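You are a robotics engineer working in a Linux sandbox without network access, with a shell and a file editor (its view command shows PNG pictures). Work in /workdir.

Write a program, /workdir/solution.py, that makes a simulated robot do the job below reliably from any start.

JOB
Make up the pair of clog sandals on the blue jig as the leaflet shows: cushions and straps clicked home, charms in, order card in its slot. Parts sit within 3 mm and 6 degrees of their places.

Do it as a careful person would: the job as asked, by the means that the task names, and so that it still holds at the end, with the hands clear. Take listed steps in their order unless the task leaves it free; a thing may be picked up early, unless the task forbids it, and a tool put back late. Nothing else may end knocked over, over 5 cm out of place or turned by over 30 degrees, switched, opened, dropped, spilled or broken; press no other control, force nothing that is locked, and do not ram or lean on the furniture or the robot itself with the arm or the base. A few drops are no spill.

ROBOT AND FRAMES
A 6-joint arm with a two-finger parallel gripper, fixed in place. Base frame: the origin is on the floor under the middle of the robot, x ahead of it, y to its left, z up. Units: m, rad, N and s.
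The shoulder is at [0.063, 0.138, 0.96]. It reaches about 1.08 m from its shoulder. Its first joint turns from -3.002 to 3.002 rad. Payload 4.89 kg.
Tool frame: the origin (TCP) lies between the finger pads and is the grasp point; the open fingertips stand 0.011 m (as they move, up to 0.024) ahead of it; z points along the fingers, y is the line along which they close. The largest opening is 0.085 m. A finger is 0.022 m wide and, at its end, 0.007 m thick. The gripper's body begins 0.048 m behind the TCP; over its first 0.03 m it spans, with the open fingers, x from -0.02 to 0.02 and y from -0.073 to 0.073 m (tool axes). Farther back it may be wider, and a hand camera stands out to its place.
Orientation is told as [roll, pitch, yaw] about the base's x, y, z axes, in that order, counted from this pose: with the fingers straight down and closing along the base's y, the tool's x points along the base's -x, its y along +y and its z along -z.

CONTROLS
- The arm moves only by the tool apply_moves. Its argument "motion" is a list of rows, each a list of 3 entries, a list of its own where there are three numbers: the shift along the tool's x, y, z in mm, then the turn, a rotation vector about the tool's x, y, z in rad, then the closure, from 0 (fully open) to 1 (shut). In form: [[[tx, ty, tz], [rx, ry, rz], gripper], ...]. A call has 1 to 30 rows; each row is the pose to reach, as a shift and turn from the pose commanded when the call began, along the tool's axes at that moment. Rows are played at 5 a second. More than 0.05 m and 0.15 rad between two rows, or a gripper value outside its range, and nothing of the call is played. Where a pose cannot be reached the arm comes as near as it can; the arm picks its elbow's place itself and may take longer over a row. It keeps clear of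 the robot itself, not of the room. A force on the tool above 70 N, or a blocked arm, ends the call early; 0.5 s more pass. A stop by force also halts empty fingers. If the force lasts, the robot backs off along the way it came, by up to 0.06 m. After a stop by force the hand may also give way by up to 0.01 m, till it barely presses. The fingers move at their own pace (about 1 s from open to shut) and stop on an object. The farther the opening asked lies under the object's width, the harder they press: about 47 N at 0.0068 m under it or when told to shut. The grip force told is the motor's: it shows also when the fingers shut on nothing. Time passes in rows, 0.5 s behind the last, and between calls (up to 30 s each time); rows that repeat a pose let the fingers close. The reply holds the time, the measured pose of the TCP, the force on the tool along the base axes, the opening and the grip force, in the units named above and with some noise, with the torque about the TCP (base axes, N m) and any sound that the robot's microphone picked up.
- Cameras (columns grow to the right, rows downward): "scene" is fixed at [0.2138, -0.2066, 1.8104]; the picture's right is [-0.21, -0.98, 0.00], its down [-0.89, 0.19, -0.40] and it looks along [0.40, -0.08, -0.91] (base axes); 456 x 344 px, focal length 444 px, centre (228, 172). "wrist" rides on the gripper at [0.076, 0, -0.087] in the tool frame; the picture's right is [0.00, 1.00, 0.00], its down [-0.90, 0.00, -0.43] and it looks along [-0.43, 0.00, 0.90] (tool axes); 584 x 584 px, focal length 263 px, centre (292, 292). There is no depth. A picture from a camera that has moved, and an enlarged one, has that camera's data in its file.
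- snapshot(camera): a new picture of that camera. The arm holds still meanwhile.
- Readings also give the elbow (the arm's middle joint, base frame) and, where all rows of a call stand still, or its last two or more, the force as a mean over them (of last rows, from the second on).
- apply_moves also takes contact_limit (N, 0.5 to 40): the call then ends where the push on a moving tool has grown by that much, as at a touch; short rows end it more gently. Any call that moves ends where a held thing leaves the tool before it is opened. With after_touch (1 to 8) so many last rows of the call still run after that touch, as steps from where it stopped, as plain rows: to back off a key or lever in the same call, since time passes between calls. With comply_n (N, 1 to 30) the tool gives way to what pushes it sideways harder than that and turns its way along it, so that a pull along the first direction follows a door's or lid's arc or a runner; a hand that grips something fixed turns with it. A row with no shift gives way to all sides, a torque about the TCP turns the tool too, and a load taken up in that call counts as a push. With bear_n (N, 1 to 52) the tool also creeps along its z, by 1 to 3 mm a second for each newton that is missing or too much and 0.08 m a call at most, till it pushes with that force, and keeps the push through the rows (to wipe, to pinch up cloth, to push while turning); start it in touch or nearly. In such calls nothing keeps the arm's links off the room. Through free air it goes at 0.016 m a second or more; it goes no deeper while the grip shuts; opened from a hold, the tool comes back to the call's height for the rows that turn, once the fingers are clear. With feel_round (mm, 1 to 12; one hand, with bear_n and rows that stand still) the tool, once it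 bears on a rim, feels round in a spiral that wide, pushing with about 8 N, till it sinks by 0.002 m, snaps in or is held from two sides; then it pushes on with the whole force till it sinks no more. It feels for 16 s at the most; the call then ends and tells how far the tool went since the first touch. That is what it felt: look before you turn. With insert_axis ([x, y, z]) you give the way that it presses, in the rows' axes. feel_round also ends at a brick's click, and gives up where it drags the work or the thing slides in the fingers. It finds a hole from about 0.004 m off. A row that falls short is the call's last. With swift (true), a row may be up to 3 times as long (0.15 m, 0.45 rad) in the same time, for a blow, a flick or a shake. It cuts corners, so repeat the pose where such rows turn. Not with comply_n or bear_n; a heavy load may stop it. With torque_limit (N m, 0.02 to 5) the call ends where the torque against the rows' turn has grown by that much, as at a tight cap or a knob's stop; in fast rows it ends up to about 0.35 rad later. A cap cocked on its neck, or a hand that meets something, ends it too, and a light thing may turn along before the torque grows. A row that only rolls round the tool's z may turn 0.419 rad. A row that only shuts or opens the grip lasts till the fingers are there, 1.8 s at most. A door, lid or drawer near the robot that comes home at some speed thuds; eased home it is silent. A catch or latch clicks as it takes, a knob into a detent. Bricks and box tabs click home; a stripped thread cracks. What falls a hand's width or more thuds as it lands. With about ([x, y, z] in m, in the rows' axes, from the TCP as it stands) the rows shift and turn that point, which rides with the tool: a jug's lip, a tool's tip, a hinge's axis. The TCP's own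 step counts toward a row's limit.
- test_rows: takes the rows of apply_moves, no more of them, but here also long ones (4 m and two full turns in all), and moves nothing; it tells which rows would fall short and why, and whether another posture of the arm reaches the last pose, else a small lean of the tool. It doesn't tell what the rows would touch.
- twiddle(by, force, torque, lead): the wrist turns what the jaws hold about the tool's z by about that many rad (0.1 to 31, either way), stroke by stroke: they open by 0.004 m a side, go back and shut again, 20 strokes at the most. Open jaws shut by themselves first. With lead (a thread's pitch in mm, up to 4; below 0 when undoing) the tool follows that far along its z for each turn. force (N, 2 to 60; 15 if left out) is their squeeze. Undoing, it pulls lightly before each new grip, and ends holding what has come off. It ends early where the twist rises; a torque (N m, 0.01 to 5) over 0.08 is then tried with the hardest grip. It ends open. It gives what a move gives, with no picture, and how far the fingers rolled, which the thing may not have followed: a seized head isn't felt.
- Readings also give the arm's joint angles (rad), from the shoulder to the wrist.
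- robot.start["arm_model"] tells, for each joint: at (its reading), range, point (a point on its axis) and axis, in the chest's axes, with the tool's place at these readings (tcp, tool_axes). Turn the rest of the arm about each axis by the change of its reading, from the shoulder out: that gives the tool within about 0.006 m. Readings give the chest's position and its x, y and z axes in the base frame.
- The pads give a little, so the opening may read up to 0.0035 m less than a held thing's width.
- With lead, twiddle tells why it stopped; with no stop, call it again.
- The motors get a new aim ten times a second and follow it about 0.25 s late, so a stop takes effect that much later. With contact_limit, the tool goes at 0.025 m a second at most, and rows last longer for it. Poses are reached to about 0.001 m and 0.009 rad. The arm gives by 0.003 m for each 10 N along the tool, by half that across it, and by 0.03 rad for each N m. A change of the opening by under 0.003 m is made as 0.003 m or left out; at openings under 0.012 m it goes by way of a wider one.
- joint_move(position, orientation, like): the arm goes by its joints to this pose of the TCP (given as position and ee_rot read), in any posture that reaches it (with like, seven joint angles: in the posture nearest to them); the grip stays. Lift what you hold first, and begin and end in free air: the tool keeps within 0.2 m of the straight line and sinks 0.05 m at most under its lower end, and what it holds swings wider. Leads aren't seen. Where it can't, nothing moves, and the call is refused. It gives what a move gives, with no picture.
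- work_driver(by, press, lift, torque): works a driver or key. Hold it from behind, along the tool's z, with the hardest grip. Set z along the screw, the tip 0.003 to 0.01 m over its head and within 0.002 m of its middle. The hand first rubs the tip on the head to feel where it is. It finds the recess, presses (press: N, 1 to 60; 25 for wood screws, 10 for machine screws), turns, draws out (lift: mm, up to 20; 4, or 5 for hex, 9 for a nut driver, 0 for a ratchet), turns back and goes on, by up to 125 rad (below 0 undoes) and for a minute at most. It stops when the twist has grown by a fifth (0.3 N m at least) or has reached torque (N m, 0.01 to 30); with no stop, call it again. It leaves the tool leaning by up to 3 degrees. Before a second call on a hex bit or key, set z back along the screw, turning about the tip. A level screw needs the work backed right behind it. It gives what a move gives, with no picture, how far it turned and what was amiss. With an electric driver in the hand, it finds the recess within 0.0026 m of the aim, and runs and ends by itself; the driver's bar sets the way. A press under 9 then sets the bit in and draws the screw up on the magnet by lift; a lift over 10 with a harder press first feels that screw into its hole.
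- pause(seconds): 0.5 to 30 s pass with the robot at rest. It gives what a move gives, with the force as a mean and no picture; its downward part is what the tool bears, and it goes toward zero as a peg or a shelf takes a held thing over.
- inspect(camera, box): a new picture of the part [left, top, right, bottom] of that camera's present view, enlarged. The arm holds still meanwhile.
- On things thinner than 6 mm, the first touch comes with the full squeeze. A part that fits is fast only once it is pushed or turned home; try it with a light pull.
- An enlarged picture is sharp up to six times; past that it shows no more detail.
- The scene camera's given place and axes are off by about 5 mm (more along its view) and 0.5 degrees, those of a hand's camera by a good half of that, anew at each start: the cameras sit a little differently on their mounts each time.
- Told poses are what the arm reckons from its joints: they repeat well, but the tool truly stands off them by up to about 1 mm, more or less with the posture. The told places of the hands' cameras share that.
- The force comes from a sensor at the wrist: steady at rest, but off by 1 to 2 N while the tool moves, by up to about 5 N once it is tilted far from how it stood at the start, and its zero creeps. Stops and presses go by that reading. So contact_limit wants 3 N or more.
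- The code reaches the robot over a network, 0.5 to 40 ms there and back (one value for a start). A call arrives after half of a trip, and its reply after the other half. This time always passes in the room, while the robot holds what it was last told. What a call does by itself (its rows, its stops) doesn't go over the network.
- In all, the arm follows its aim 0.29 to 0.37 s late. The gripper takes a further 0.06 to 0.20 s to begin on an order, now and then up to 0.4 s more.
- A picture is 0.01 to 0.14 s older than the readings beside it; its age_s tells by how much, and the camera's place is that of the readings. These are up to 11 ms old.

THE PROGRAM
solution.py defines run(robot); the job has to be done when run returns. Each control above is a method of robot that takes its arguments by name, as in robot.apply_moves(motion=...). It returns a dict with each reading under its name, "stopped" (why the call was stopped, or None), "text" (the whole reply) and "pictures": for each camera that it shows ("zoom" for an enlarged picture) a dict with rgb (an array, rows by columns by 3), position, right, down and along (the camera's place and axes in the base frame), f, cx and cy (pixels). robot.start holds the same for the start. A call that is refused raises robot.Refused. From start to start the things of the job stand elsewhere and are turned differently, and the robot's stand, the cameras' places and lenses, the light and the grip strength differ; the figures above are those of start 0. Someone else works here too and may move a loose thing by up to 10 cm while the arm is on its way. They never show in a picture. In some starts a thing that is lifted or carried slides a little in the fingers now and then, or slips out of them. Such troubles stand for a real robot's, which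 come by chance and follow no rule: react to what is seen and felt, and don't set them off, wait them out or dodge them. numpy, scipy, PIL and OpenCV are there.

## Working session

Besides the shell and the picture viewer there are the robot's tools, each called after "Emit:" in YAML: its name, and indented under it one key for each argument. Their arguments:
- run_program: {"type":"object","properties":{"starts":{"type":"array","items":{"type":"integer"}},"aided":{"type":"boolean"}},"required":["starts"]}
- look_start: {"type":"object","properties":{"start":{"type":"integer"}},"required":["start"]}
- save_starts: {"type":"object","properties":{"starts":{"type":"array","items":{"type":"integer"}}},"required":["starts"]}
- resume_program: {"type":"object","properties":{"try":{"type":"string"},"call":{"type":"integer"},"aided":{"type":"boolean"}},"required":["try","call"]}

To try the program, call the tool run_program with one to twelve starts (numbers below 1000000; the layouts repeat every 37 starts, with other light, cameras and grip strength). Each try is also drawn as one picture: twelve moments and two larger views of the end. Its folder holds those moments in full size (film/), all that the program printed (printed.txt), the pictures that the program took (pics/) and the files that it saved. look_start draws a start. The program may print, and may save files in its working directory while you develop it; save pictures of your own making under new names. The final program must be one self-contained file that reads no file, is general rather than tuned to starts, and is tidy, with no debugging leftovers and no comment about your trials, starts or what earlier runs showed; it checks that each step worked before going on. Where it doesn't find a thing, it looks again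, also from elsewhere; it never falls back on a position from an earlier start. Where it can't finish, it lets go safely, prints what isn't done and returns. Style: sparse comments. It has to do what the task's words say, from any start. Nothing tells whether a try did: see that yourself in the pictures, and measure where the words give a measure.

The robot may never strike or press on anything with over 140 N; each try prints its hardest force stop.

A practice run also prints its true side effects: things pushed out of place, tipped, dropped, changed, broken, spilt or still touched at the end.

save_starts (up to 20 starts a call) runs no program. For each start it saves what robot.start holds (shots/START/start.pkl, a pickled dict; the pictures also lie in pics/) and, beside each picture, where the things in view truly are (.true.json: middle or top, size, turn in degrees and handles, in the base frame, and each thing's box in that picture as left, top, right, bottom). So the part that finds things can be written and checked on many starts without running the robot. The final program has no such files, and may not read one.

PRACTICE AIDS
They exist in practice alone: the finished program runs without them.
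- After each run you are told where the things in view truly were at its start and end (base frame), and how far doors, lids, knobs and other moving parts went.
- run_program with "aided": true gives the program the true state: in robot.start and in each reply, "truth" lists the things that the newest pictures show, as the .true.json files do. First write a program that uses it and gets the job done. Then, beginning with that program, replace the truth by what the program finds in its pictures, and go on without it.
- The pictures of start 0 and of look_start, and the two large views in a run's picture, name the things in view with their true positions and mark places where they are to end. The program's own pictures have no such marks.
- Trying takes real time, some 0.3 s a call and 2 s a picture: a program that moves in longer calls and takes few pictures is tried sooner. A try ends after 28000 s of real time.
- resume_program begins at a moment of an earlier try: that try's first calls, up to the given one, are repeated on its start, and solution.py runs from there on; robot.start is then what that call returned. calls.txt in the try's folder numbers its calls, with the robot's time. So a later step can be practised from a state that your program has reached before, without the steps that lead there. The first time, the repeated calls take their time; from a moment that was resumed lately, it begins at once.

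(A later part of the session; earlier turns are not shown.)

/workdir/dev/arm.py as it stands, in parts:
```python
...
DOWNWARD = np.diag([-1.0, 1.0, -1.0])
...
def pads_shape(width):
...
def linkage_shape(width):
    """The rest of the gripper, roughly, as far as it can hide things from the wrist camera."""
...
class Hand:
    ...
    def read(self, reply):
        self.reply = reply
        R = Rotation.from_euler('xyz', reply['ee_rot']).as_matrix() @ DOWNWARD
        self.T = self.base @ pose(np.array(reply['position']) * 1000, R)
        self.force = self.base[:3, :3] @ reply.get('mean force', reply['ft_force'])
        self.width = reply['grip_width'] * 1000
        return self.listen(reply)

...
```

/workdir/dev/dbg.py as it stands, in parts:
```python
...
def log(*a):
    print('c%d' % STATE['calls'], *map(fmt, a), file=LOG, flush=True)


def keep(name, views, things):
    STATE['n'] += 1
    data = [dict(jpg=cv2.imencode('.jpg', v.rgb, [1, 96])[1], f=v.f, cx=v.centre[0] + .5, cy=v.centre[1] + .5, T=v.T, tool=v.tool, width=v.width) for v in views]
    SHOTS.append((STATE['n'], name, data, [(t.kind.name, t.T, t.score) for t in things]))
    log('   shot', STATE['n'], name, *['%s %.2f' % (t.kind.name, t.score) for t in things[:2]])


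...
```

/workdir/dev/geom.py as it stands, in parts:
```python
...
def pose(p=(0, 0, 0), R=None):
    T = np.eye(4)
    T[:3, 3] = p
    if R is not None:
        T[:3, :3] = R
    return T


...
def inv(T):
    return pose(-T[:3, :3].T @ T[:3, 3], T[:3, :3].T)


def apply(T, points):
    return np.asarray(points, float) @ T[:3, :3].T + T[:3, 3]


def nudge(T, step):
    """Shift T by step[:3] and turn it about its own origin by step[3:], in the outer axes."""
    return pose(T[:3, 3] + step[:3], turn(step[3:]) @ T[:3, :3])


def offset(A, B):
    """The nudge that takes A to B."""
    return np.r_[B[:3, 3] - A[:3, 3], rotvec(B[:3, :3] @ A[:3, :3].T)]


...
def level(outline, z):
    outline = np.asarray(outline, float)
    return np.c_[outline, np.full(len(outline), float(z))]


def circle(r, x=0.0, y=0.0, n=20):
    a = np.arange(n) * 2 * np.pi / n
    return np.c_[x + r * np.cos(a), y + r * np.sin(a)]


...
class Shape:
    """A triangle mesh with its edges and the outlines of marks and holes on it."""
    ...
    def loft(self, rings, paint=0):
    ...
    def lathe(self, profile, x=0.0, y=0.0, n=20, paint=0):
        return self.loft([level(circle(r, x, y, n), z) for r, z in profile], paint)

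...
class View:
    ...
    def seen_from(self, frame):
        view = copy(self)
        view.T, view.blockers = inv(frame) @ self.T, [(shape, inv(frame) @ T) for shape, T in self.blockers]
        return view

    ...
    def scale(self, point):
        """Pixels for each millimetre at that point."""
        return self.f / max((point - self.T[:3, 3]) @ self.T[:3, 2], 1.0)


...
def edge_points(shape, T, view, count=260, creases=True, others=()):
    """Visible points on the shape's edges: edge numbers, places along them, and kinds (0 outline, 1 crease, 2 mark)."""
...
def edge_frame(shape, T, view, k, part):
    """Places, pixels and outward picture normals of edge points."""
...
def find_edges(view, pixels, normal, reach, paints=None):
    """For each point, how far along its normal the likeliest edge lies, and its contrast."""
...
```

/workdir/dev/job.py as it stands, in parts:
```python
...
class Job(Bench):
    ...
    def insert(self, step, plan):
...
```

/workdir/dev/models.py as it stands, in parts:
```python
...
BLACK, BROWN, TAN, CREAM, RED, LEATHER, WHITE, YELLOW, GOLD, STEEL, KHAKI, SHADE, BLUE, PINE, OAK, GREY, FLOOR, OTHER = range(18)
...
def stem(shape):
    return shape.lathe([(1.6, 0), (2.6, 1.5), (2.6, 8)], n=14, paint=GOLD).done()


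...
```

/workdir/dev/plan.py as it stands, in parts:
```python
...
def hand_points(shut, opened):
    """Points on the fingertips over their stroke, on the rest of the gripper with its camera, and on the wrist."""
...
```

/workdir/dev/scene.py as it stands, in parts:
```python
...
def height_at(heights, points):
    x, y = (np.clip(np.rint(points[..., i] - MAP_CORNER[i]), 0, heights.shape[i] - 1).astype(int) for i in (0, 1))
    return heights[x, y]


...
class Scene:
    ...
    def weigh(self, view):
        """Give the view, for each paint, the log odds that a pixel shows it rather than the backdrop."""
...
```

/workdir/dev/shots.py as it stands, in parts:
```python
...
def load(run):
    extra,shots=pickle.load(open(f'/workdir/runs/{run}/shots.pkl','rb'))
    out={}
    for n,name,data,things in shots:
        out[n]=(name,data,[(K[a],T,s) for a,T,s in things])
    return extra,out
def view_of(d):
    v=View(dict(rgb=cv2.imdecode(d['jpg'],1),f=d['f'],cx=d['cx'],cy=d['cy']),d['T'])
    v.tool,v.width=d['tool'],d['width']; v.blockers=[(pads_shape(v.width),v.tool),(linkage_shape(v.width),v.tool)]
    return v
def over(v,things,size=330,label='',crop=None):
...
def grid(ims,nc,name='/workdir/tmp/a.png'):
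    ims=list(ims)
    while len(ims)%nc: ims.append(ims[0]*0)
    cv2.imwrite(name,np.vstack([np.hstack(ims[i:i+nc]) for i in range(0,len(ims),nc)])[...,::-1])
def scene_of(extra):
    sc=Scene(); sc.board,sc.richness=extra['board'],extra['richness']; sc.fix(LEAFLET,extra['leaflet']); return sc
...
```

```bash
cd /workdir; cat > tmp/held.py <<'EOF'
import sys,re,glob; sys.path.insert(0,'/workdir/dev')
from shots import *
def held_rows(batch,word):
    rows=[]
    for d in sorted(glob.glob('/workdir/runs/%s_start*'%batch)):
        run=d.split('/')[-1]; e,S=load(run); L=open(d+'/log.txt').read().split('\n'); sc=None
        for i,l in enumerate(L[:-2]):
            if ' gripped ' in l and 'in hand' in L[i+1] and 'in hand '+word in L[i+2]:
                v=[float(x) for x in re.findall(r'-?\d+\.\d+',L[i+1])]; n=int(L[i+2].split()[2])
                name,data,things=S[n]; view=view_of(data[0]); T=inv(view.tool)@things[0][1]
                sc=sc or scene_of(e); sc.weigh(view)
                off=np.r_[v[2:5],np.radians(v[5:8])]; P=nudge(T,-off)
                rows.append((run,n,view,P,off,T,things[0][0]))
    return rows
if __name__=='__main__':
    rows=held_rows('017','daisy'); ims=[]
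    for run,n,view,P,off,T,k in rows:
        if np.hypot(off[0],off[2])>2.4 and len(ims)<8:
            ims+= [over(view,[(k,view.tool@P)],380,run+' prior'),over(view,[(k,view.tool@T)],380,'fit')]
    grid(ims,4)
    print(np.round([np.r_[r[4][[0,2]],r[4][4]*57] for r in rows],1).tolist())
EOF
OMP_NUM_THREADS=1 python3 tmp/held.py
```

```text
[[-0.1, 0.7, 0.0], [-0.8, 1.0, -1.1], [-0.1, 0.6, -0.9], [-0.1, 0.2, 0.2], [-0.4, 0.5, -0.1], [-3.0, 2.4, -5.2], [-0.4, 0.4, -0.0], [-0.3, 0.4, -0.5], [0.2, -0.0, 0.1], [-0.6, 0.4, 0.8], [-0.7, 0.5, -0.3], [-0.3, 0.4, -0.1], [-0.6, 0.5, -0.4], [-0.0, 0.2, 0.3], [0.1, -0.1, 0.0], [-0.3, 0.6, 0.1], [-0.2, 0.5, -0.3], [-1.9, 1.7, -4.3], [-0.1, 0.2, 0.8], [-0.4, 0.5, -0.2], [-2.8, 2.1, -5.0], [-0.5, 0.3, 0.0], [-1.2, 2.6, 4.2], [-0.4, 0.4, 0.1], [-3.5, 3.8, -5.2], [-1.0, 0.8, -3.3], [-0.2, 0.4, -0.3], [0.4, -0.3, 0.2], [-0.5, 0.7, -0.0], [-0.2, 0.5, -0.1], [-0.4, 0.3, -1.0], [-0.4, -0.3, -0.7], [-0.2, -0.0, 0.4], [-0.4, 0.2, -0.0], [-3.0, 2.3, -5.9], [-0.3, 0.5, -0.0], [-3.2, 2.4, -5.3], [-0.7, 0.8, -0.2], [-1.7, 2.0, -1.8], [-0.2, 0.6, 0.1], [-0.3, 0.2, -0.8], [-0.1, -0.0, -0.1]]
```

View /workdir/tmp/a.png

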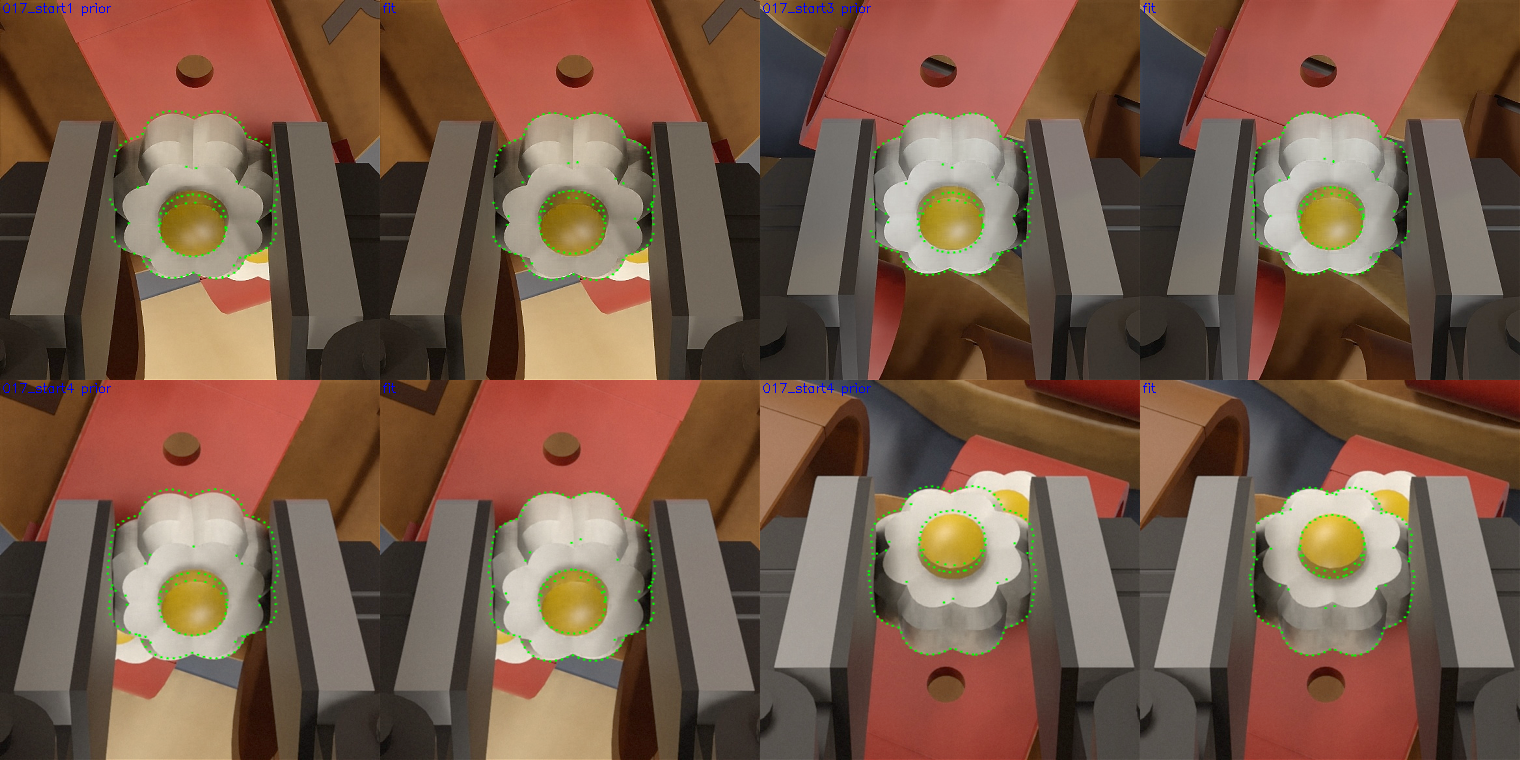

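```bash
cd /workdir; cat dev/mfit.py | head -48; sed -n '/^def edge_points/,/^def draw/p' dev/geom.py
```

```text
import sys,pickle; sys.path.insert(0,'/workdir/dev')
from geom import *
from scipy.optimize import least_squares
def told(c): return pose(np.array(c['position'])*1000,Rotation.from_matrix(np.array([c['right'],c['down'],c['along']]).T).as_matrix())
def step6(x): return pose(x[:3],turn(np.array(x[3:6])/100))
def mfit(build,par,free,obs,poses,cam=np.zeros(6),fitcam=False,reaches=(2,1.2,.7,.5,.4),jitter=0.3,flat=True,count=500,creases=True,verbose=True):
    """obs: list of (pic, pose index). per-view jitter (mm) lets each camera shift a bit"""
    par=dict(par); poses=[p.copy() for p in poses]; cam=np.array(cam,float); jit=np.zeros((len(obs),3))
    views=[View(c,told(c)) for c,_ in obs]; T0=[v.T for v in views]
    def setv(cam,jit):
        for v,t,j in zip(views,T0,jit): v.T=pose(j)@t@step6(cam)
    for reach in reaches:
        sh=build(par); setv(cam,jit); M=[]
        for v,(c,pi) in zip(views,obs):
            k,part,kind=edge_points(sh,poses[pi],v,count,creases)
            if len(k)==0: M.append(None); continue
            P,px,n=edge_frame(sh,poses[pi],v,k,part); sc=v.scale(P.mean(0))
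            d,g=find_edges(v,px,n,max(2,reach*sc)); ok=g>0.03
            M.append((k[ok],part[ok],(px+d[:,None]*n)[ok],n[ok],max(0.5,reach*sc/5),np.sqrt(g/(g+.1))[ok],sc))
        cache={}
        def unpack(x):
            p=dict(par); p.update({f:par[f]+x[i] for i,f in enumerate(free)}); o=len(free)
            ps=[nudge(T,np.r_[x[o+6*i:o+6*i+3],x[o+6*i+3:o+6*i+6]/100]) for i,T in enumerate(poses)]; o+=6*len(poses)
            return p,ps,cam+x[o:o+6]*fitcam,jit+x[o+6:].reshape(-1,3)
        def res(x,raw=False):
            p,ps,c,j=unpack(x); key=tuple(x[:len(free)])
            if key not in cache: cache[key]=build(p)
            s=cache[key]; setv(c,j); r=[]
            for v,(_,pi),m in zip(views,obs,M):
                if m is None: continue
                k,part,t,n,sig,w,sc=m
                e=((v.project(apply(ps[pi],s.a[k]+part[:,None]*(s.b[k]-s.a[k])))-t)*n).sum(1)
                r.append(e/sc if raw else w*np.sign(e)*np.sqrt(np.log1p((e/sig)**2)))
            if raw: return r
            r+= [j.ravel()/jitter*3, x[:-len(obs)*3]*0.3]
            if flat: r+=[np.cross(T[:3,:3][np.abs(T[2,:3]).argmax()*0+2],np.eye(3)[np.abs(T[2,:3]).argmax()])*2e4 for T in ps]
            return np.concatenate(r)
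        x=least_squares(res,np.zeros(len(free)+6*len(poses)+6+3*len(obs)),max_nfev=8,diff_step=None).x
        r=res(x,True); par,poses,cam,jit=unpack(x)
    setv(cam,jit)
    if verbose:
        print('med resid mm',np.round([np.median(abs(e)) for e in r],3),'jit',np.round(np.linalg.norm(jit,axis=1),2))
        print({k:round(float(par[k]),2) for k in free}); print('cam',np.round(cam,3).tolist())
        for T in poses: print('pose',np.round(T[:3,3],2),np.round(np.degrees(rotvec(T)),2))
    return par,poses,cam,views
def overlay(sh,T,v,im=None,count=500):
    im=(255*(v.rgb/255.)**.75).astype(np.uint8) if im is None else im
    k,part,kind=edge_points(sh,T,v,count)
def edge_points(shape, T, view, count=260, creases=True, others=()):
    """Visible points on the shape's edges: edge numbers, places along them, and kinds (0 outline, 1 crease, 2 mark)."""
    eye = apply(inv(T), view.T[:3, 3])
    sight = unit(eye - shape.a)
    f1, f2 = (np.einsum('ij,ij->i', n, sight) for n in (shape.n1, shape.n2))
    kind = np.where((f1 > 0) != (f2 > 0), 0, -1)
    kind[(shape.crease == 1) & (f1 > 0.1) & (f2 > 0.1) & creases] = 1
    kind[(shape.crease == 2) & (f1 > 0.25)] = 2
    k = np.nonzero(kind >= 0)[0]
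    length = np.linalg.norm(view.project(apply(T, shape.a[k])) - view.project(apply(T, shape.b[k])), axis=1)
    length = np.minimum(length, 1500) * np.array([1, 0.6, 1.5])[kind[k]]
    ends = np.cumsum(length)
    at = (np.arange(count) + 0.5) / count * ends[-1]
    i = np.searchsorted(ends, at)
    part = 1 - (ends[i] - at) / length[i]
    k = k[i]
    points = shape.a[k] + part[:, None] * (shape.b[k] - shape.a[k])
    outer = apply(T, points)
    keep = view.contains(view.project(outer)) & ~shape.hides(eye, points)
    for other, To in [*view.blockers, *others]:
        keep &= ~other.hides(apply(inv(To), view.T[:3, 3]), apply(inv(To), outer))
    return k[keep], part[keep], kind[k[keep]]


def edge_frame(shape, T, view, k, part):
    """Places, pixels and outward picture normals of edge points."""
    along = shape.b[k] - shape.a[k]
    points = apply(T, shape.a[k] + part[:, None] * along)
    pixels = view.project(points)
    tangent = unit(view.project(points + 0.1 * unit(along) @ T[:3, :3].T) - pixels)
    normal = np.c_[-tangent[:, 1], tangent[:, 0]]
    out = view.project(points + 0.1 * (shape.n1[k] + shape.n2[k]) @ T[:3, :3].T) - pixels
    return points, pixels, normal * np.where((normal * out).sum(1) < 0, -1, 1)[:, None]


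def find_edges(view, pixels, normal, reach, paints=None):
    """For each point, how far along its normal the likeliest edge lies, and its contrast."""
    n = int(np.ceil(reach)) + 2
    steps = np.arange(-n, n + 1.0)
    line = pixels[:, None] + steps[:, None] * normal[:, None]
    side = np.c_[-normal[:, 1], normal[:, 0]][:, None] * 1.5
    tone = sum(sample(view.tone, line + s * side) for s in (-1, 0, 1)) / 3
    change = tone[:, 2:] - tone[:, :-2]
    grey = change.mean(2, keepdims=True)
    slope = np.sqrt(grey[..., 0] ** 2 + 2 * ((change - grey) ** 2).sum(2))
    light = (tone[:, 4:] + tone[:, :-4]).mean(2) + 0.03
    left, mid, right = slope[:, :-2], slope[:, 1:-1], slope[:, 2:]
    steps = steps[2:-2]
    contrast = np.where((mid >= left) & (mid > right), mid / light, 0)
    score = contrast / (contrast + 0.15) * np.exp(-0.7 * (steps / reach) ** 2)
    if paints is not None and view.odds is not None:
        for paint in np.unique(paints[paints >= 0]):
            odds = np.tanh(sample(view.odds[paint], line[paints == paint]) / 2)
            score[paints == paint] *= 1 + 0.35 * (odds[:, :-4] - odds[:, 4:])
    i, j = np.arange(len(pixels)), score.argmax(1)
    bend = np.minimum(left[i, j] - 2 * mid[i, j] + right[i, j], -1e-9)
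    return steps[j] + np.clip(0.5 * (left[i, j] - right[i, j]) / bend, -0.5, 0.5), contrast[i, j]
```

```bash
cd /workdir; cat > tmp/shapefit.py <<'EOF'
import sys; sys.path.insert(0,'/workdir/tmp')
from held import *
def fit_shape(build,par,rows,spread,its=(1.0,0.7,0.5,0.4,0.4,0.3)):
    names=list(par); par=dict(par); poses=[r[3] for r in rows]; n=len(names)
    for reach in its:
        sh=build(par); ds=[build({**par,k:par[k]+0.01}) for k in names]
        H=np.eye(n)*1.0; g=np.zeros(n); keep=[]; res=[]
        for r,T in zip(rows,poses):
            v=r[2].seen_from(r[2].tool); sc=v.scale(T[:3,3])
            k,part,kind=edge_points(sh,T,v,500); pts,px,nm=edge_frame(sh,T,v,k,part)
            d,c=find_edges(v,px,nm,max(2,reach*sc)); e=d/sc
            q=apply(inv(v.T),pts); slope=np.c_[nm,-(nm*q[:,:2]).sum(1)/q[:,2]]*(v.f/q[:,2:])@v.T[:3,:3].T/sc
            Jp=np.c_[slope,np.cross(pts-T[:3,3],slope)]
            Js=np.stack([((apply(T,s.a[k]+part[:,None]*(s.b[k]-s.a[k]))-pts)*slope).sum(1)/0.01 for s in ds],1)
            w=c**2/(c**2+.06**2)/(1+(e/(reach/2.5))**2)**1.5/(8*(reach/2.5)**2)
            A=Jp.T@(Jp*w[:,None])+np.diag(1/spread**2); B=Jp.T@(Js*w[:,None]); a=Jp.T@(w*e)+offset(T,r[3])/spread**2
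            Ai=np.linalg.inv(A); H+=Js.T@(Js*w[:,None])-B.T@Ai@B; g+=Js.T@(w*e)-B.T@Ai@a; keep.append((Ai,B,a)); res.append(np.median(abs(e)))
        x=np.linalg.solve(H,g); par={k:par[k]+x[i] for i,k in enumerate(names)}
        poses=[nudge(T,Ai@(a-B@x)) for T,(Ai,B,a) in zip(poses,keep)]
    print({k:round(float(v),2) for k,v in par.items()},'res',np.median(res).round(3),'mean off',np.mean([offset(r[3],T) for r,T in zip(rows,poses)],0).round(2))
    return par,poses
def daisy(p):
    a=np.radians(np.tile([0,25,50,75,-50,-25],8)); k=np.radians(45*np.repeat(np.arange(8),6)+45*np.tile([0,0,0,0,1,1],8))
    petals=circle(1,n=48)*np.tile([p['r0'],p['r1'],p['r2'],p['r3'],p['r2'],p['r1']],8)[:,None]
    shape=Shape().loft([level(petals*k,z) for k,z in ((1,p['z0']),(1,p['z1']),(p['k']/10,p['z2']))],WHITE)
    return stem(shape.lathe([(p['y0'],p['z2']),(p['y1'],p['h1']),(p['y2'],p['h2'])],n=16,paint=YELLOW))
def stud(p):
    return stem(Shape().lathe([(p['r'],p['z0']),(p['r'],p['z1']),(p['r2'],p['z2']),(p['r3'],p['z3'])],n=28,paint=GOLD))
if __name__=='__main__':
    ims=[]
    sp=np.array([.4,.3,.2,.015,.02,.015])
    for word,b,p in (('daisy',daisy,dict(r0=10.92,r1=10.76,r2=10.18,r3=9.43,z0=8.1,z1=15.05,z2=17.1,k=8.2,y0=4.15,y1=4.05,h1=18.55,y2=1.5,h2=19.55)),('stud',stud,dict(r=9.02,z0=8,z1=16.1,r2=6.97,z2=19.55,r3=3,z3=21.1))):
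        rows=held_rows('017',word); par,poses=fit_shape(b,p,rows,sp)
        for i in (5,20,22,9) if word=='daisy' else (0,3,6,9): ims.append(over(rows[i][2],[(b(par),rows[i][2].tool@poses[i])],380,word))
    grid(ims,4)
EOF
OMP_NUM_THREADS=1 python3 tmp/shapefit.py; grep -h -A6 '"daisy' shots/0/*.true.json shots/0/pics/*.true.json 2>/dev/null | head -20 | tr -d ' \n' | cut -c1-300
```

```text
{'r0': 10.8, 'r1': 10.58, 'r2': 10.1, 'r3': 9.38, 'z0': 8.48, 'z1': 15.27, 'z2': 16.73, 'k': 8.69, 'y0': 4.44, 'y1': 4.02, 'h1': 18.62, 'y2': 2.22, 'h2': 19.53} res 0.063 mean off [ 0.02 -0.01  0.    0.   -0.01  0.  ]
{'r': 8.75, 'z0': 7.91, 'z1': 16.86, 'r2': 7.33, 'z2': 19.31, 'r3': 3.0, 'z3': 21.1} res 0.056 mean off [0.12 0.   0.02 0.   0.   0.  ]
{"time_s":0.0,"things":[{"name":"pinnedheeltip","centre":[0.769,0.044,0.771],"size":[0.058,0.056,0.045],"yaw":-27.0,"tilt":0,"foot_top_z":[0.749,0.794],"box":[75,152,100,176]},{"name":"clogheel","centre":[0.812,-0.041,0.757],"size":[0.058,0.056,0.016],"yaw":130.0,"tilt":0,"foot_top_z":[0.749,0.765],
```

View /workdir/tmp/a.png

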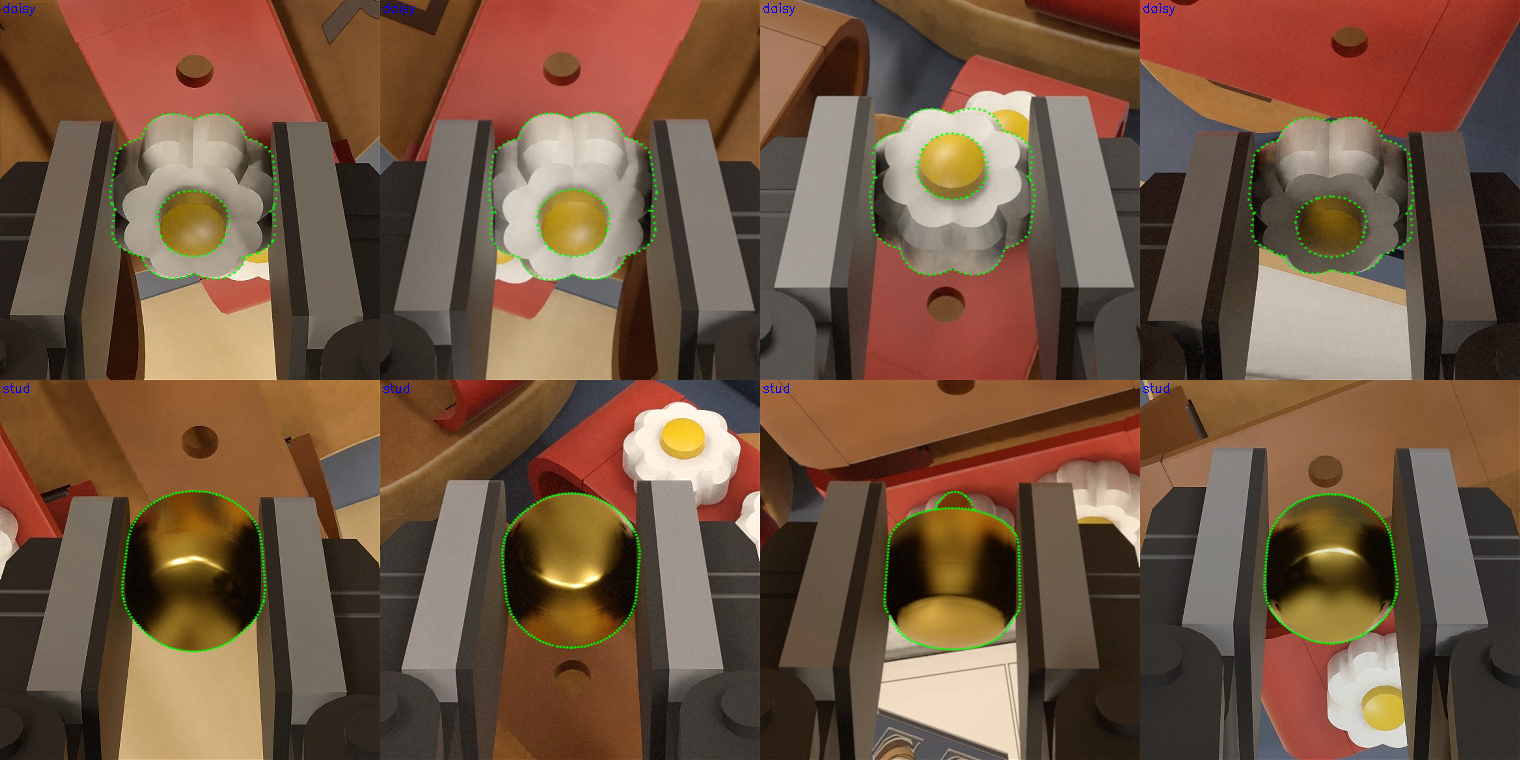

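```bash
cd /workdir; show(){ awk -v a=$2 -v b=$3 '{n=substr($1,2)+0} n>=a && n<=b' runs/017_start$1/log.txt | grep -v -E "shot .* (examine|round)" | cut -c1-170; }; echo S11; show 11 183 200; echo S2; show 2 535 600 | grep -v -E "in hand"; echo S6; show 6 388 432; grep -h -E "gripped .* of 18" runs/017*/log.txt | awk '{printf $3" "}'
```

```text
S11
c184 examined cushion 0.71 [-92.0 -380.1 1.3]r[1.9 0.8 -25.3] tilt 2.06 moved [-0.2 0.2 0.3]
c184 plan direct cost 0.54 w 41.80 gap 6.00 short 0.00 slants 2.06 0.00 place [-97.7 -56.8 55.0]r[-0.0 0.0 0.1]
c186    shot 38 hover cushion 0.81
c186 hover 0.81 [0.5 0.2 -0.0] [-0.0 0.0 -0.1]
c188 gripped 37.20 of 41.80 force 0.00 [-0.1 0.2 -0.4] None [0.4 -0.1 -0.1]
c190 TROUBLE the fingers did not get hold of the cushion
c196 missing []
c196 == right cushion 3
c200 examined cushion 0.66 [-105.4 -321.0 0.1]r[-0.0 0.0 158.4] tilt 0.03 moved [-0.2 0.0 0.1]
c200 plan direct cost 0.60 w 41.80 gap 6.00 short 0.00 slants 0.03 0.00 place [-97.7 -56.8 55.0]r[-0.0 0.0 0.1]
S2
c536 set down [-0.6 -0.2 0.6]
c538 == left stud 2
c544 examined stud 0.86 [-154.6 -286.2 22.2]r[-47.5 -173.3 0.4] tilt 179.64 moved [-0.0 -0.1 0.5]
c544 plan staged cost 3.33 w 18 gap 6.00 short 0.00 slants 29.64 68.30 place [-148.7 -295.0 7.8]r[-70.6 -41.7 0.0]
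c546    shot 110 hover stud 0.96
c546 hover 0.96 [-0.3 -0.3 -0.1] [0.0 0.0 -0.0]
c548 gripped 18.00 of 18 force 33.10 [0.3 -1.5 0.8] None [-0.4 -0.0 0.8]
c552 set down [0.3 -0.8 0.6]
c554 == left stud 3
c560 examined stud 0.89 [-147.3 -294.6 10.3]r[-80.0 -42.2 0.6] tilt 90.40 moved [1.4 1.5 0.4]
c560 plan direct cost 3.05 w 18 gap 6.00 short 0.00 slants 23.40 67.50 place [13.7 58.8 68.4]r[-0.0 0.0 -179.9]
c563    shot 113 hover stud 0.93
c563 hover 0.93 [-0.2 -0.0 -0.0] [-0.0 -0.0 -0.1]
c564 gripped 29.50 of 18 force 0.10 [0.2 -0.8 1.0] stopped in row 11: the force on the tool changed by as much as was asked; the commanded pose now lies on the row's line
c566 TROUBLE the fingers did not get hold of the stud
c572 missing []
c572 == left stud 5
c578 examined stud 0.88 [-147.4 -294.6 10.3]r[-78.0 -46.2 -3.8] tilt 90.59 moved [0.1 0.1 -0.0]
c578 plan direct cost 3.26 w 18 gap 6.00 short 1.14 slants 68.49 22.50 place [13.7 58.8 68.4]r[-0.0 0.0 -134.9]
c581    shot 116 hover stud 0.96
c581 hover 0.96 [-0.0 -0.0 -0.0] [-0.0 -0.0 -0.0]
c583 gripped 18.00 of 18 force 38.40 [-0.6 -0.9 0.7] None [0.5 -0.2 0.6]
c588 refit instep strap 0.86 0.43 [0.5 -0.3] 0.41 -> [14.3 58.5] 0.54
c588    shot 118 refit instep strap 0.86
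c591    landed 1 [0.2 -0.2 0.5] [-0.1 0.2 -0.2]
c592    lowered [0.5 -0.1 6.3] short 1.33 [0.1 -0.8 0.2] stopped in row 5: the force on the tool changed by as much a
c593    lowered [0.3 0.2 2.1] short 1.33 [-0.6 -0.8 3.3] 
c596 refit stud 0.88 0.73 [-0.2 0.7] 0.18 -> [14.1 59.2] -134.29
c596    shot 119 refit stud 0.88
c596 == right stud 1
S6
c388    press [0.6 0.3 1.2] [-1.0 0.7 7.3] 0
c389    press [0.8 0.3 1.0] [-2.2 0.6 14.5] 0
c390    press [0.8 0.8 1.0] [-2.2 0.5 21.3] 0
c391    press [0.1 0.5 0.0] [-2.0 -0.6 24.6] 1
c392 == right instep strap 1
c396 examined instep strap 0.79 [157.9 -318.9 13.1]r[41.8 -82.9 41.6] tilt 90.14 moved [-0.1 0.2 1.0]
c396 plan direct cost 2.20 w 82 gap 6.00 short 0.00 slants 60.14 30.00 place [14.6 -59.8 27.0]r[0.0 0.0 179.7]
c398    shot 77 hover instep strap 0.89
c398 hover 0.89 [0.1 0.0 -0.1] [0.1 -0.1 -0.0]
c399 gripped 84.80 of 82 force 0.10 [0.3 0.7 0.5] stopped in row 9: the force on the tool changed by as much as was asked; the commanded pose now lies on the row's line, 
c401 TROUBLE the fingers did not get hold of the instep strap
c407 missing []
c407 == right instep strap 3
c411 examined instep strap 0.81 [157.8 -318.8 12.9]r[41.6 -82.9 41.8] tilt 90.04 moved [-0.1 0.0 -0.0]
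c411 plan direct cost 2.20 w 82 gap 6.00 short 0.00 slants 60.04 30.00 place [14.6 -59.8 27.0]r[0.0 0.0 179.7]
c413    shot 80 hover instep strap 0.88
c413 hover 0.88 [0.3 0.2 -0.2] [0.1 -0.1 -0.1]
c414 gripped 84.80 of 82 force 0.20 [0.4 0.8 0.6] stopped in row 8: the force on the tool changed by as much as was asked; the commanded pose now lies on the row's line, 
c416 TROUBLE the fingers did not get hold of the instep strap
c422 missing []
c422 == right instep strap 5
c426 examined instep strap 0.86 [157.7 -318.9 12.2]r[41.7 -82.6 41.8] tilt 89.82 moved [-0.3 -0.4 -0.4]
c426 plan direct cost 2.35 w 82 gap 6.00 short 0.00 slants 37.32 52.50 place [14.6 -59.8 27.0]r[-0.0 0.0 -0.3]
c428    shot 83 hover instep strap 0.92
c428 hover 0.92 [0.6 0.5 0.1] [-0.1 -0.0 -0.1]
c430 gripped 81.60 of 82 force 46.80 [0.0 -0.2 1.0] None [0.0 0.3 0.2]
17.90 17.90 17.70 17.90 17.50 18.00 29.50 18.00 18.00 18.00 17.70 18.00 18.00 17.90 17.90 17.60 17.90 18.00 18.00 18.00 18.00 
```

```bash
cd /workdir; OMP_NUM_THREADS=1 python3 dev/shots.py 017_start11:38 017_start2:113 017_start6:77,83 -s 380 -c 4; grep -E "^c(186|187|188|189) " runs/017_start11/text.txt | cut -c1-420;  grep -E "^c(564) " runs/017_start2/text.txt | cut -c1-620; grep -E "^c(399|414) " runs/017_start6/text.txt | cut -c1-620
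```

```text
c186 inspect {'camera': 'wrist', 'box': [238, 242, 337, 341]} 0 5.90 times; it has an f, cx and cy of its own
c187 apply_moves {'contact_limit': 6} 10 time_s: 314.5 | position: [0.2311, -0.6363, 0.7732] | ee_rot: [0.032, 0.016, -1.232] | ft_force: [-0.9, 0.0, -0.6] | moment: [0.01, -0.13, 0.01] | grip_width: 0.0543 | grasp_force: 0.0 | 
c188 apply_moves {} 2 time_s: 315.8 | position: [0.2312, -0.6363, 0.7732] | ee_rot: [0.023, 0.019, -1.232] | ft_force: [0.4, 0.4, -0.3] | mean force: [0.07, 0.25, -0.38] | moment: [-0.06, 0.06, 0.01] | grip_width: 0.0372 | grasp_force: 0.0 | 
c189 apply_moves {} 2 time_s: 317.2 | position: [0.2312, -0.6363, 0.7732] | ee_rot: [0.023, 0.019, -1.232] | ft_force: [0.3, 0.3, -0.4] | mean force: [0.34, 0.27, -0.34] | moment: [-0.05, 0.03, 0.01] | grip_width: 0.0543 | grasp_force: 0.1 | 
c564 apply_moves {'contact_limit': 6} 11 time_s: 1044.3 | position: [0.3306, -0.3665, 0.7761] | ee_rot: [-0.091, 0.396, 1.237] | ft_force: [-0.4, -0.7, 1.0] | moment: [0.15, -0.08, -0.01] | grip_width: 0.0295 | grasp_force: 0.1 | stopped in row 11: the force on the tool changed by as much as was asked; the commanded pose now lies on the row's line, as far along as the tool got
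c399 apply_moves {'contact_limit': 6} 11 time_s: 649.3 | position: [0.2999, -0.6696, 0.7735] | ee_rot: [-0.01, 1.051, -3.004] | ft_force: [0.7, 0.3, 0.5] | moment: [0.0, 0.05, -0.04] | grip_width: 0.0848 | grasp_force: 0.1 | stopped in row 9: the force on the tool changed by as much as was asked; the commanded pose now lies on the row's line, as far along as the tool got
c414 apply_moves {'contact_limit': 6} 10 time_s: 671.4 | position: [0.2999, -0.6698, 0.7733] | ee_rot: [0.007, 1.047, -2.988] | ft_force: [0.8, 0.3, 0.6] | moment: [-0.02, 0.07, -0.05] | grip_width: 0.0848 | grasp_force: 0.2 | stopped in row 8: the force on the tool changed by as much as was asked; the commanded pose now lies on the row's line, as far along as the tool got
```

View /workdir/tmp/a.png

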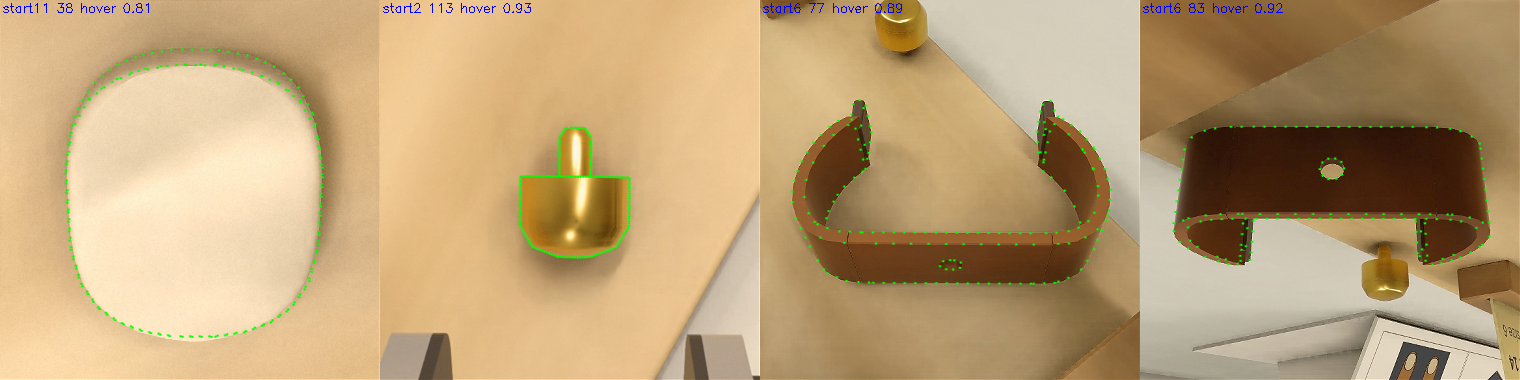

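```bash
cd /workdir; grep -E "^c(399|414) grip" runs/017_start6/log.txt | sed 's/.*got//';  grep -E "^c564 grip" runs/017_start2/log.txt | sed 's/.*got//'; cat > tmp/t5.py <<'EOF'
import sys; sys.path.insert(0,'/workdir/dev')
from shots import *
e,S=load('017_start6'); sc=scene_of(e)
R=Rotation.from_euler('xyz',[-0.01,1.051,-3.004]).as_matrix()@DOWNWARD
T=e['base']@pose(np.array([0.2999,-0.6696,0.7735])*1000,R); print(T.round(2))
th=S[77][2][0]; print(offset(T,T)); L=inv(th[1])@T; print('tool in strap',L.round(2))
for nm,p in zip(('tips','body','wrist'),hand_points(85,85)):
    w=apply(T,p); g=w[:,2]-height_at(sc.ground,w); i=g.argmin(); print(nm,g[i].round(1),p[i],w[i].round())
print([(k.name,T[:3,3].round()) for k,T,s in S[76+2][2]] if S[78][0]=='round' else S[78][0])
v=view_of(S[77][1][0]); print('hover tool',(inv(th[1])@v.tool).round(2))
EOF
OMP_NUM_THREADS=1 python3 tmp/t5.py; grep -h "gripped .* of 82" runs/017*/log.txt | awk '{print $3,$(NF-2),$(NF-1),$NF}' | tr '\n' ';'
```

```text
 [-6.9 -8.7 6.7]
 [-7.6 -10.1 7.5]
 [0.2 0.3 0.4]
[[ 3.0000e-01  8.0000e-01  5.2000e-01  1.2976e+02]
 [ 4.0000e-01 -6.0000e-01  7.0000e-01 -3.5622e+02]
 [ 8.7000e-01 -0.0000e+00 -5.0000e-01  2.5430e+01]
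 [ 0.0000e+00  0.0000e+00  0.0000e+00  1.0000e+00]]
[0. 0. 0. 0. 0. 0.]
tool in strap [[ 0.87 -0.   -0.5  12.69]
 [-0.   -1.    0.    0.36]
 [-0.5   0.   -0.87 46.78]
 [ 0.    0.    0.    1.  ]]
tips 12.0 [-9.6       49.05       9.8745098] [ 171. -382.   12.]
body 10.5 [-10.         54.5       -15.7254902] [ 162. -404.   24.]
wrist 67.3 [-4.80000000e+01  5.87830464e-15 -1.50000000e+02] [  38. -480.   58.]
[('order card', array([ 147., -200.,    4.])), ('daisy', array([108., 369.,   0.])), ('daisy', array([  68., -426.,    1.])), ('daisy', array([ -85., -414.,   10.])), ('daisy', array([-192.,  157.,   -9.])), ('stud', array([ 70., 312.,   0.])), ('stud', array([ 168., -274.,    0.])), ('instep strap', array([ 158., -319.,   13.]))]
hover tool [[ 8.600e-01 -0.000e+00 -5.000e-01  2.873e+01]
 [ 0.000e+00 -1.000e+00  1.000e-02  2.100e-01]
 [-5.000e-01 -1.000e-02 -8.600e-01  7.492e+01]
 [ 0.000e+00  0.000e+00  0.000e+00  1.000e+00]]
81.60 [0.2 0.0 0.9];81.60 [0.7 0.1 0.3];81.60 [1.2 0.3 0.5];81.50 [-0.6 0.6 0.3];81.50 [0.3 -0.1 -0.2];81.50 [-0.0 -0.7 0.8];81.50 [-0.1 0.2 0.4];81.70 [0.0 -0.3 0.7];81.70 [0.1 0.3 0.5];81.70 [0.3 -0.2 0.8];81.70 [0.1 0.0 1.1];81.70 [-0.4 0.3 0.6];81.70 [1.2 -0.0 0.3];81.70 [-0.1 -0.5 0.5];81.70 [-0.0 -0.2 0.8];81.70 [0.4 0.0 0.5];81.70 [0.9 0.2 0.3];81.70 [0.7 -0.2 0.7];81.70 [-0.2 -0.2 0.6];81.70 [0.5 -1.1 0.7];81.70 [0.5 0.2 1.0];81.70 [0.1 -0.5 0.6];81.70 [-0.4 0.0 0.9];81.70 [0.6 -0.3 1.0];81.60 [0.6 -0.1 1.0];81.60 [0.8 0.5 -0.1];81.60 [0.7 0.0 0.8];81.60 [-0.1 -0.4 0.9];81.60 [-0.0 0.9 0.4];81.60 [0.5 -0.4 0.4];81.60 [-0.4 -0.3 0.6];81.60 [0.0 -0.5 0.4];81.60 [-0.1 -0.0 0.4];81.60 [0.0 -0.6 -0.4];81.60 [-0.2 -0.2 0.6];81.60 [-0.8 -0.1 0.8];81.60 [-0.0 0.3 0.2];81.60 [-0.3 -0.3 0.7];81.60 [0.2 0.3 0.3];81.60 [-0.7 -0.5 0.6];81.50 [0.4 0.5 1.1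];81.50 [0.1 0.3 0.3];81.50 [1.0 -0.3 1.1];81.50 [0.6 -1.0 0.9];81.50 [0.4 0.0 0.1];81.50 [-0.4 -0.2 0.9];81.50 [-0.0 0.1 0.4];81.50 [0.5 -0.3 0.2];81.50 [-0.2 0.4 0.3];81.50 [0.7 -0.3 0.7];81.50 [-0.4 0.5 0.9];81.50 [0.1 -0.0 0.7];81.50 [0.0 -0.2 0.9];81.50 [-0.5 0.1 1.1];81.50 [-0.3 -0.6 -0.0];81.50 [0.0 -0.1 0.6];81.50 [0.6 0.2 0.9];81.50 [-0.8 0.0 -0.0];81.60 [-0.3 -0.3 0.3];81.60 [0.2 -0.3 0.9];81.60 [-0.0 0.3 0.4];84.80 [-6.9 -8.7 6.7];84.80 [-7.6 -10.1 7.5];81.60 [0.0 0.3 0.2];81.60 [-0.0 -0.4 0.5];81.60 [-0.3 -0.4 0.7];81.60 [-0.3 -0.7 0.6];81.60 [-0.1 -0.0 -0.3];81.70 [0.3 0.2 -0.3];81.70 [0.2 -0.7 0.9];81.70 [-0.5 0.3 0.3];
```

```bash
cd /workdir; cat >> tmp/t5.py <<'EOF'
ims=[]
for d in S[78][1]+S[76][1]:
    v=view_of(d); im=over(v,[(pads_shape(85),T),(linkage_shape(85),T)],600,crop=(np.array([135,-360,10.]),110)); ims.append(im)
grid(ims[:2],2)
EOF
OMP_NUM_THREADS=1 python3 tmp/t5.py >/dev/null
```

```text
(no output)
```

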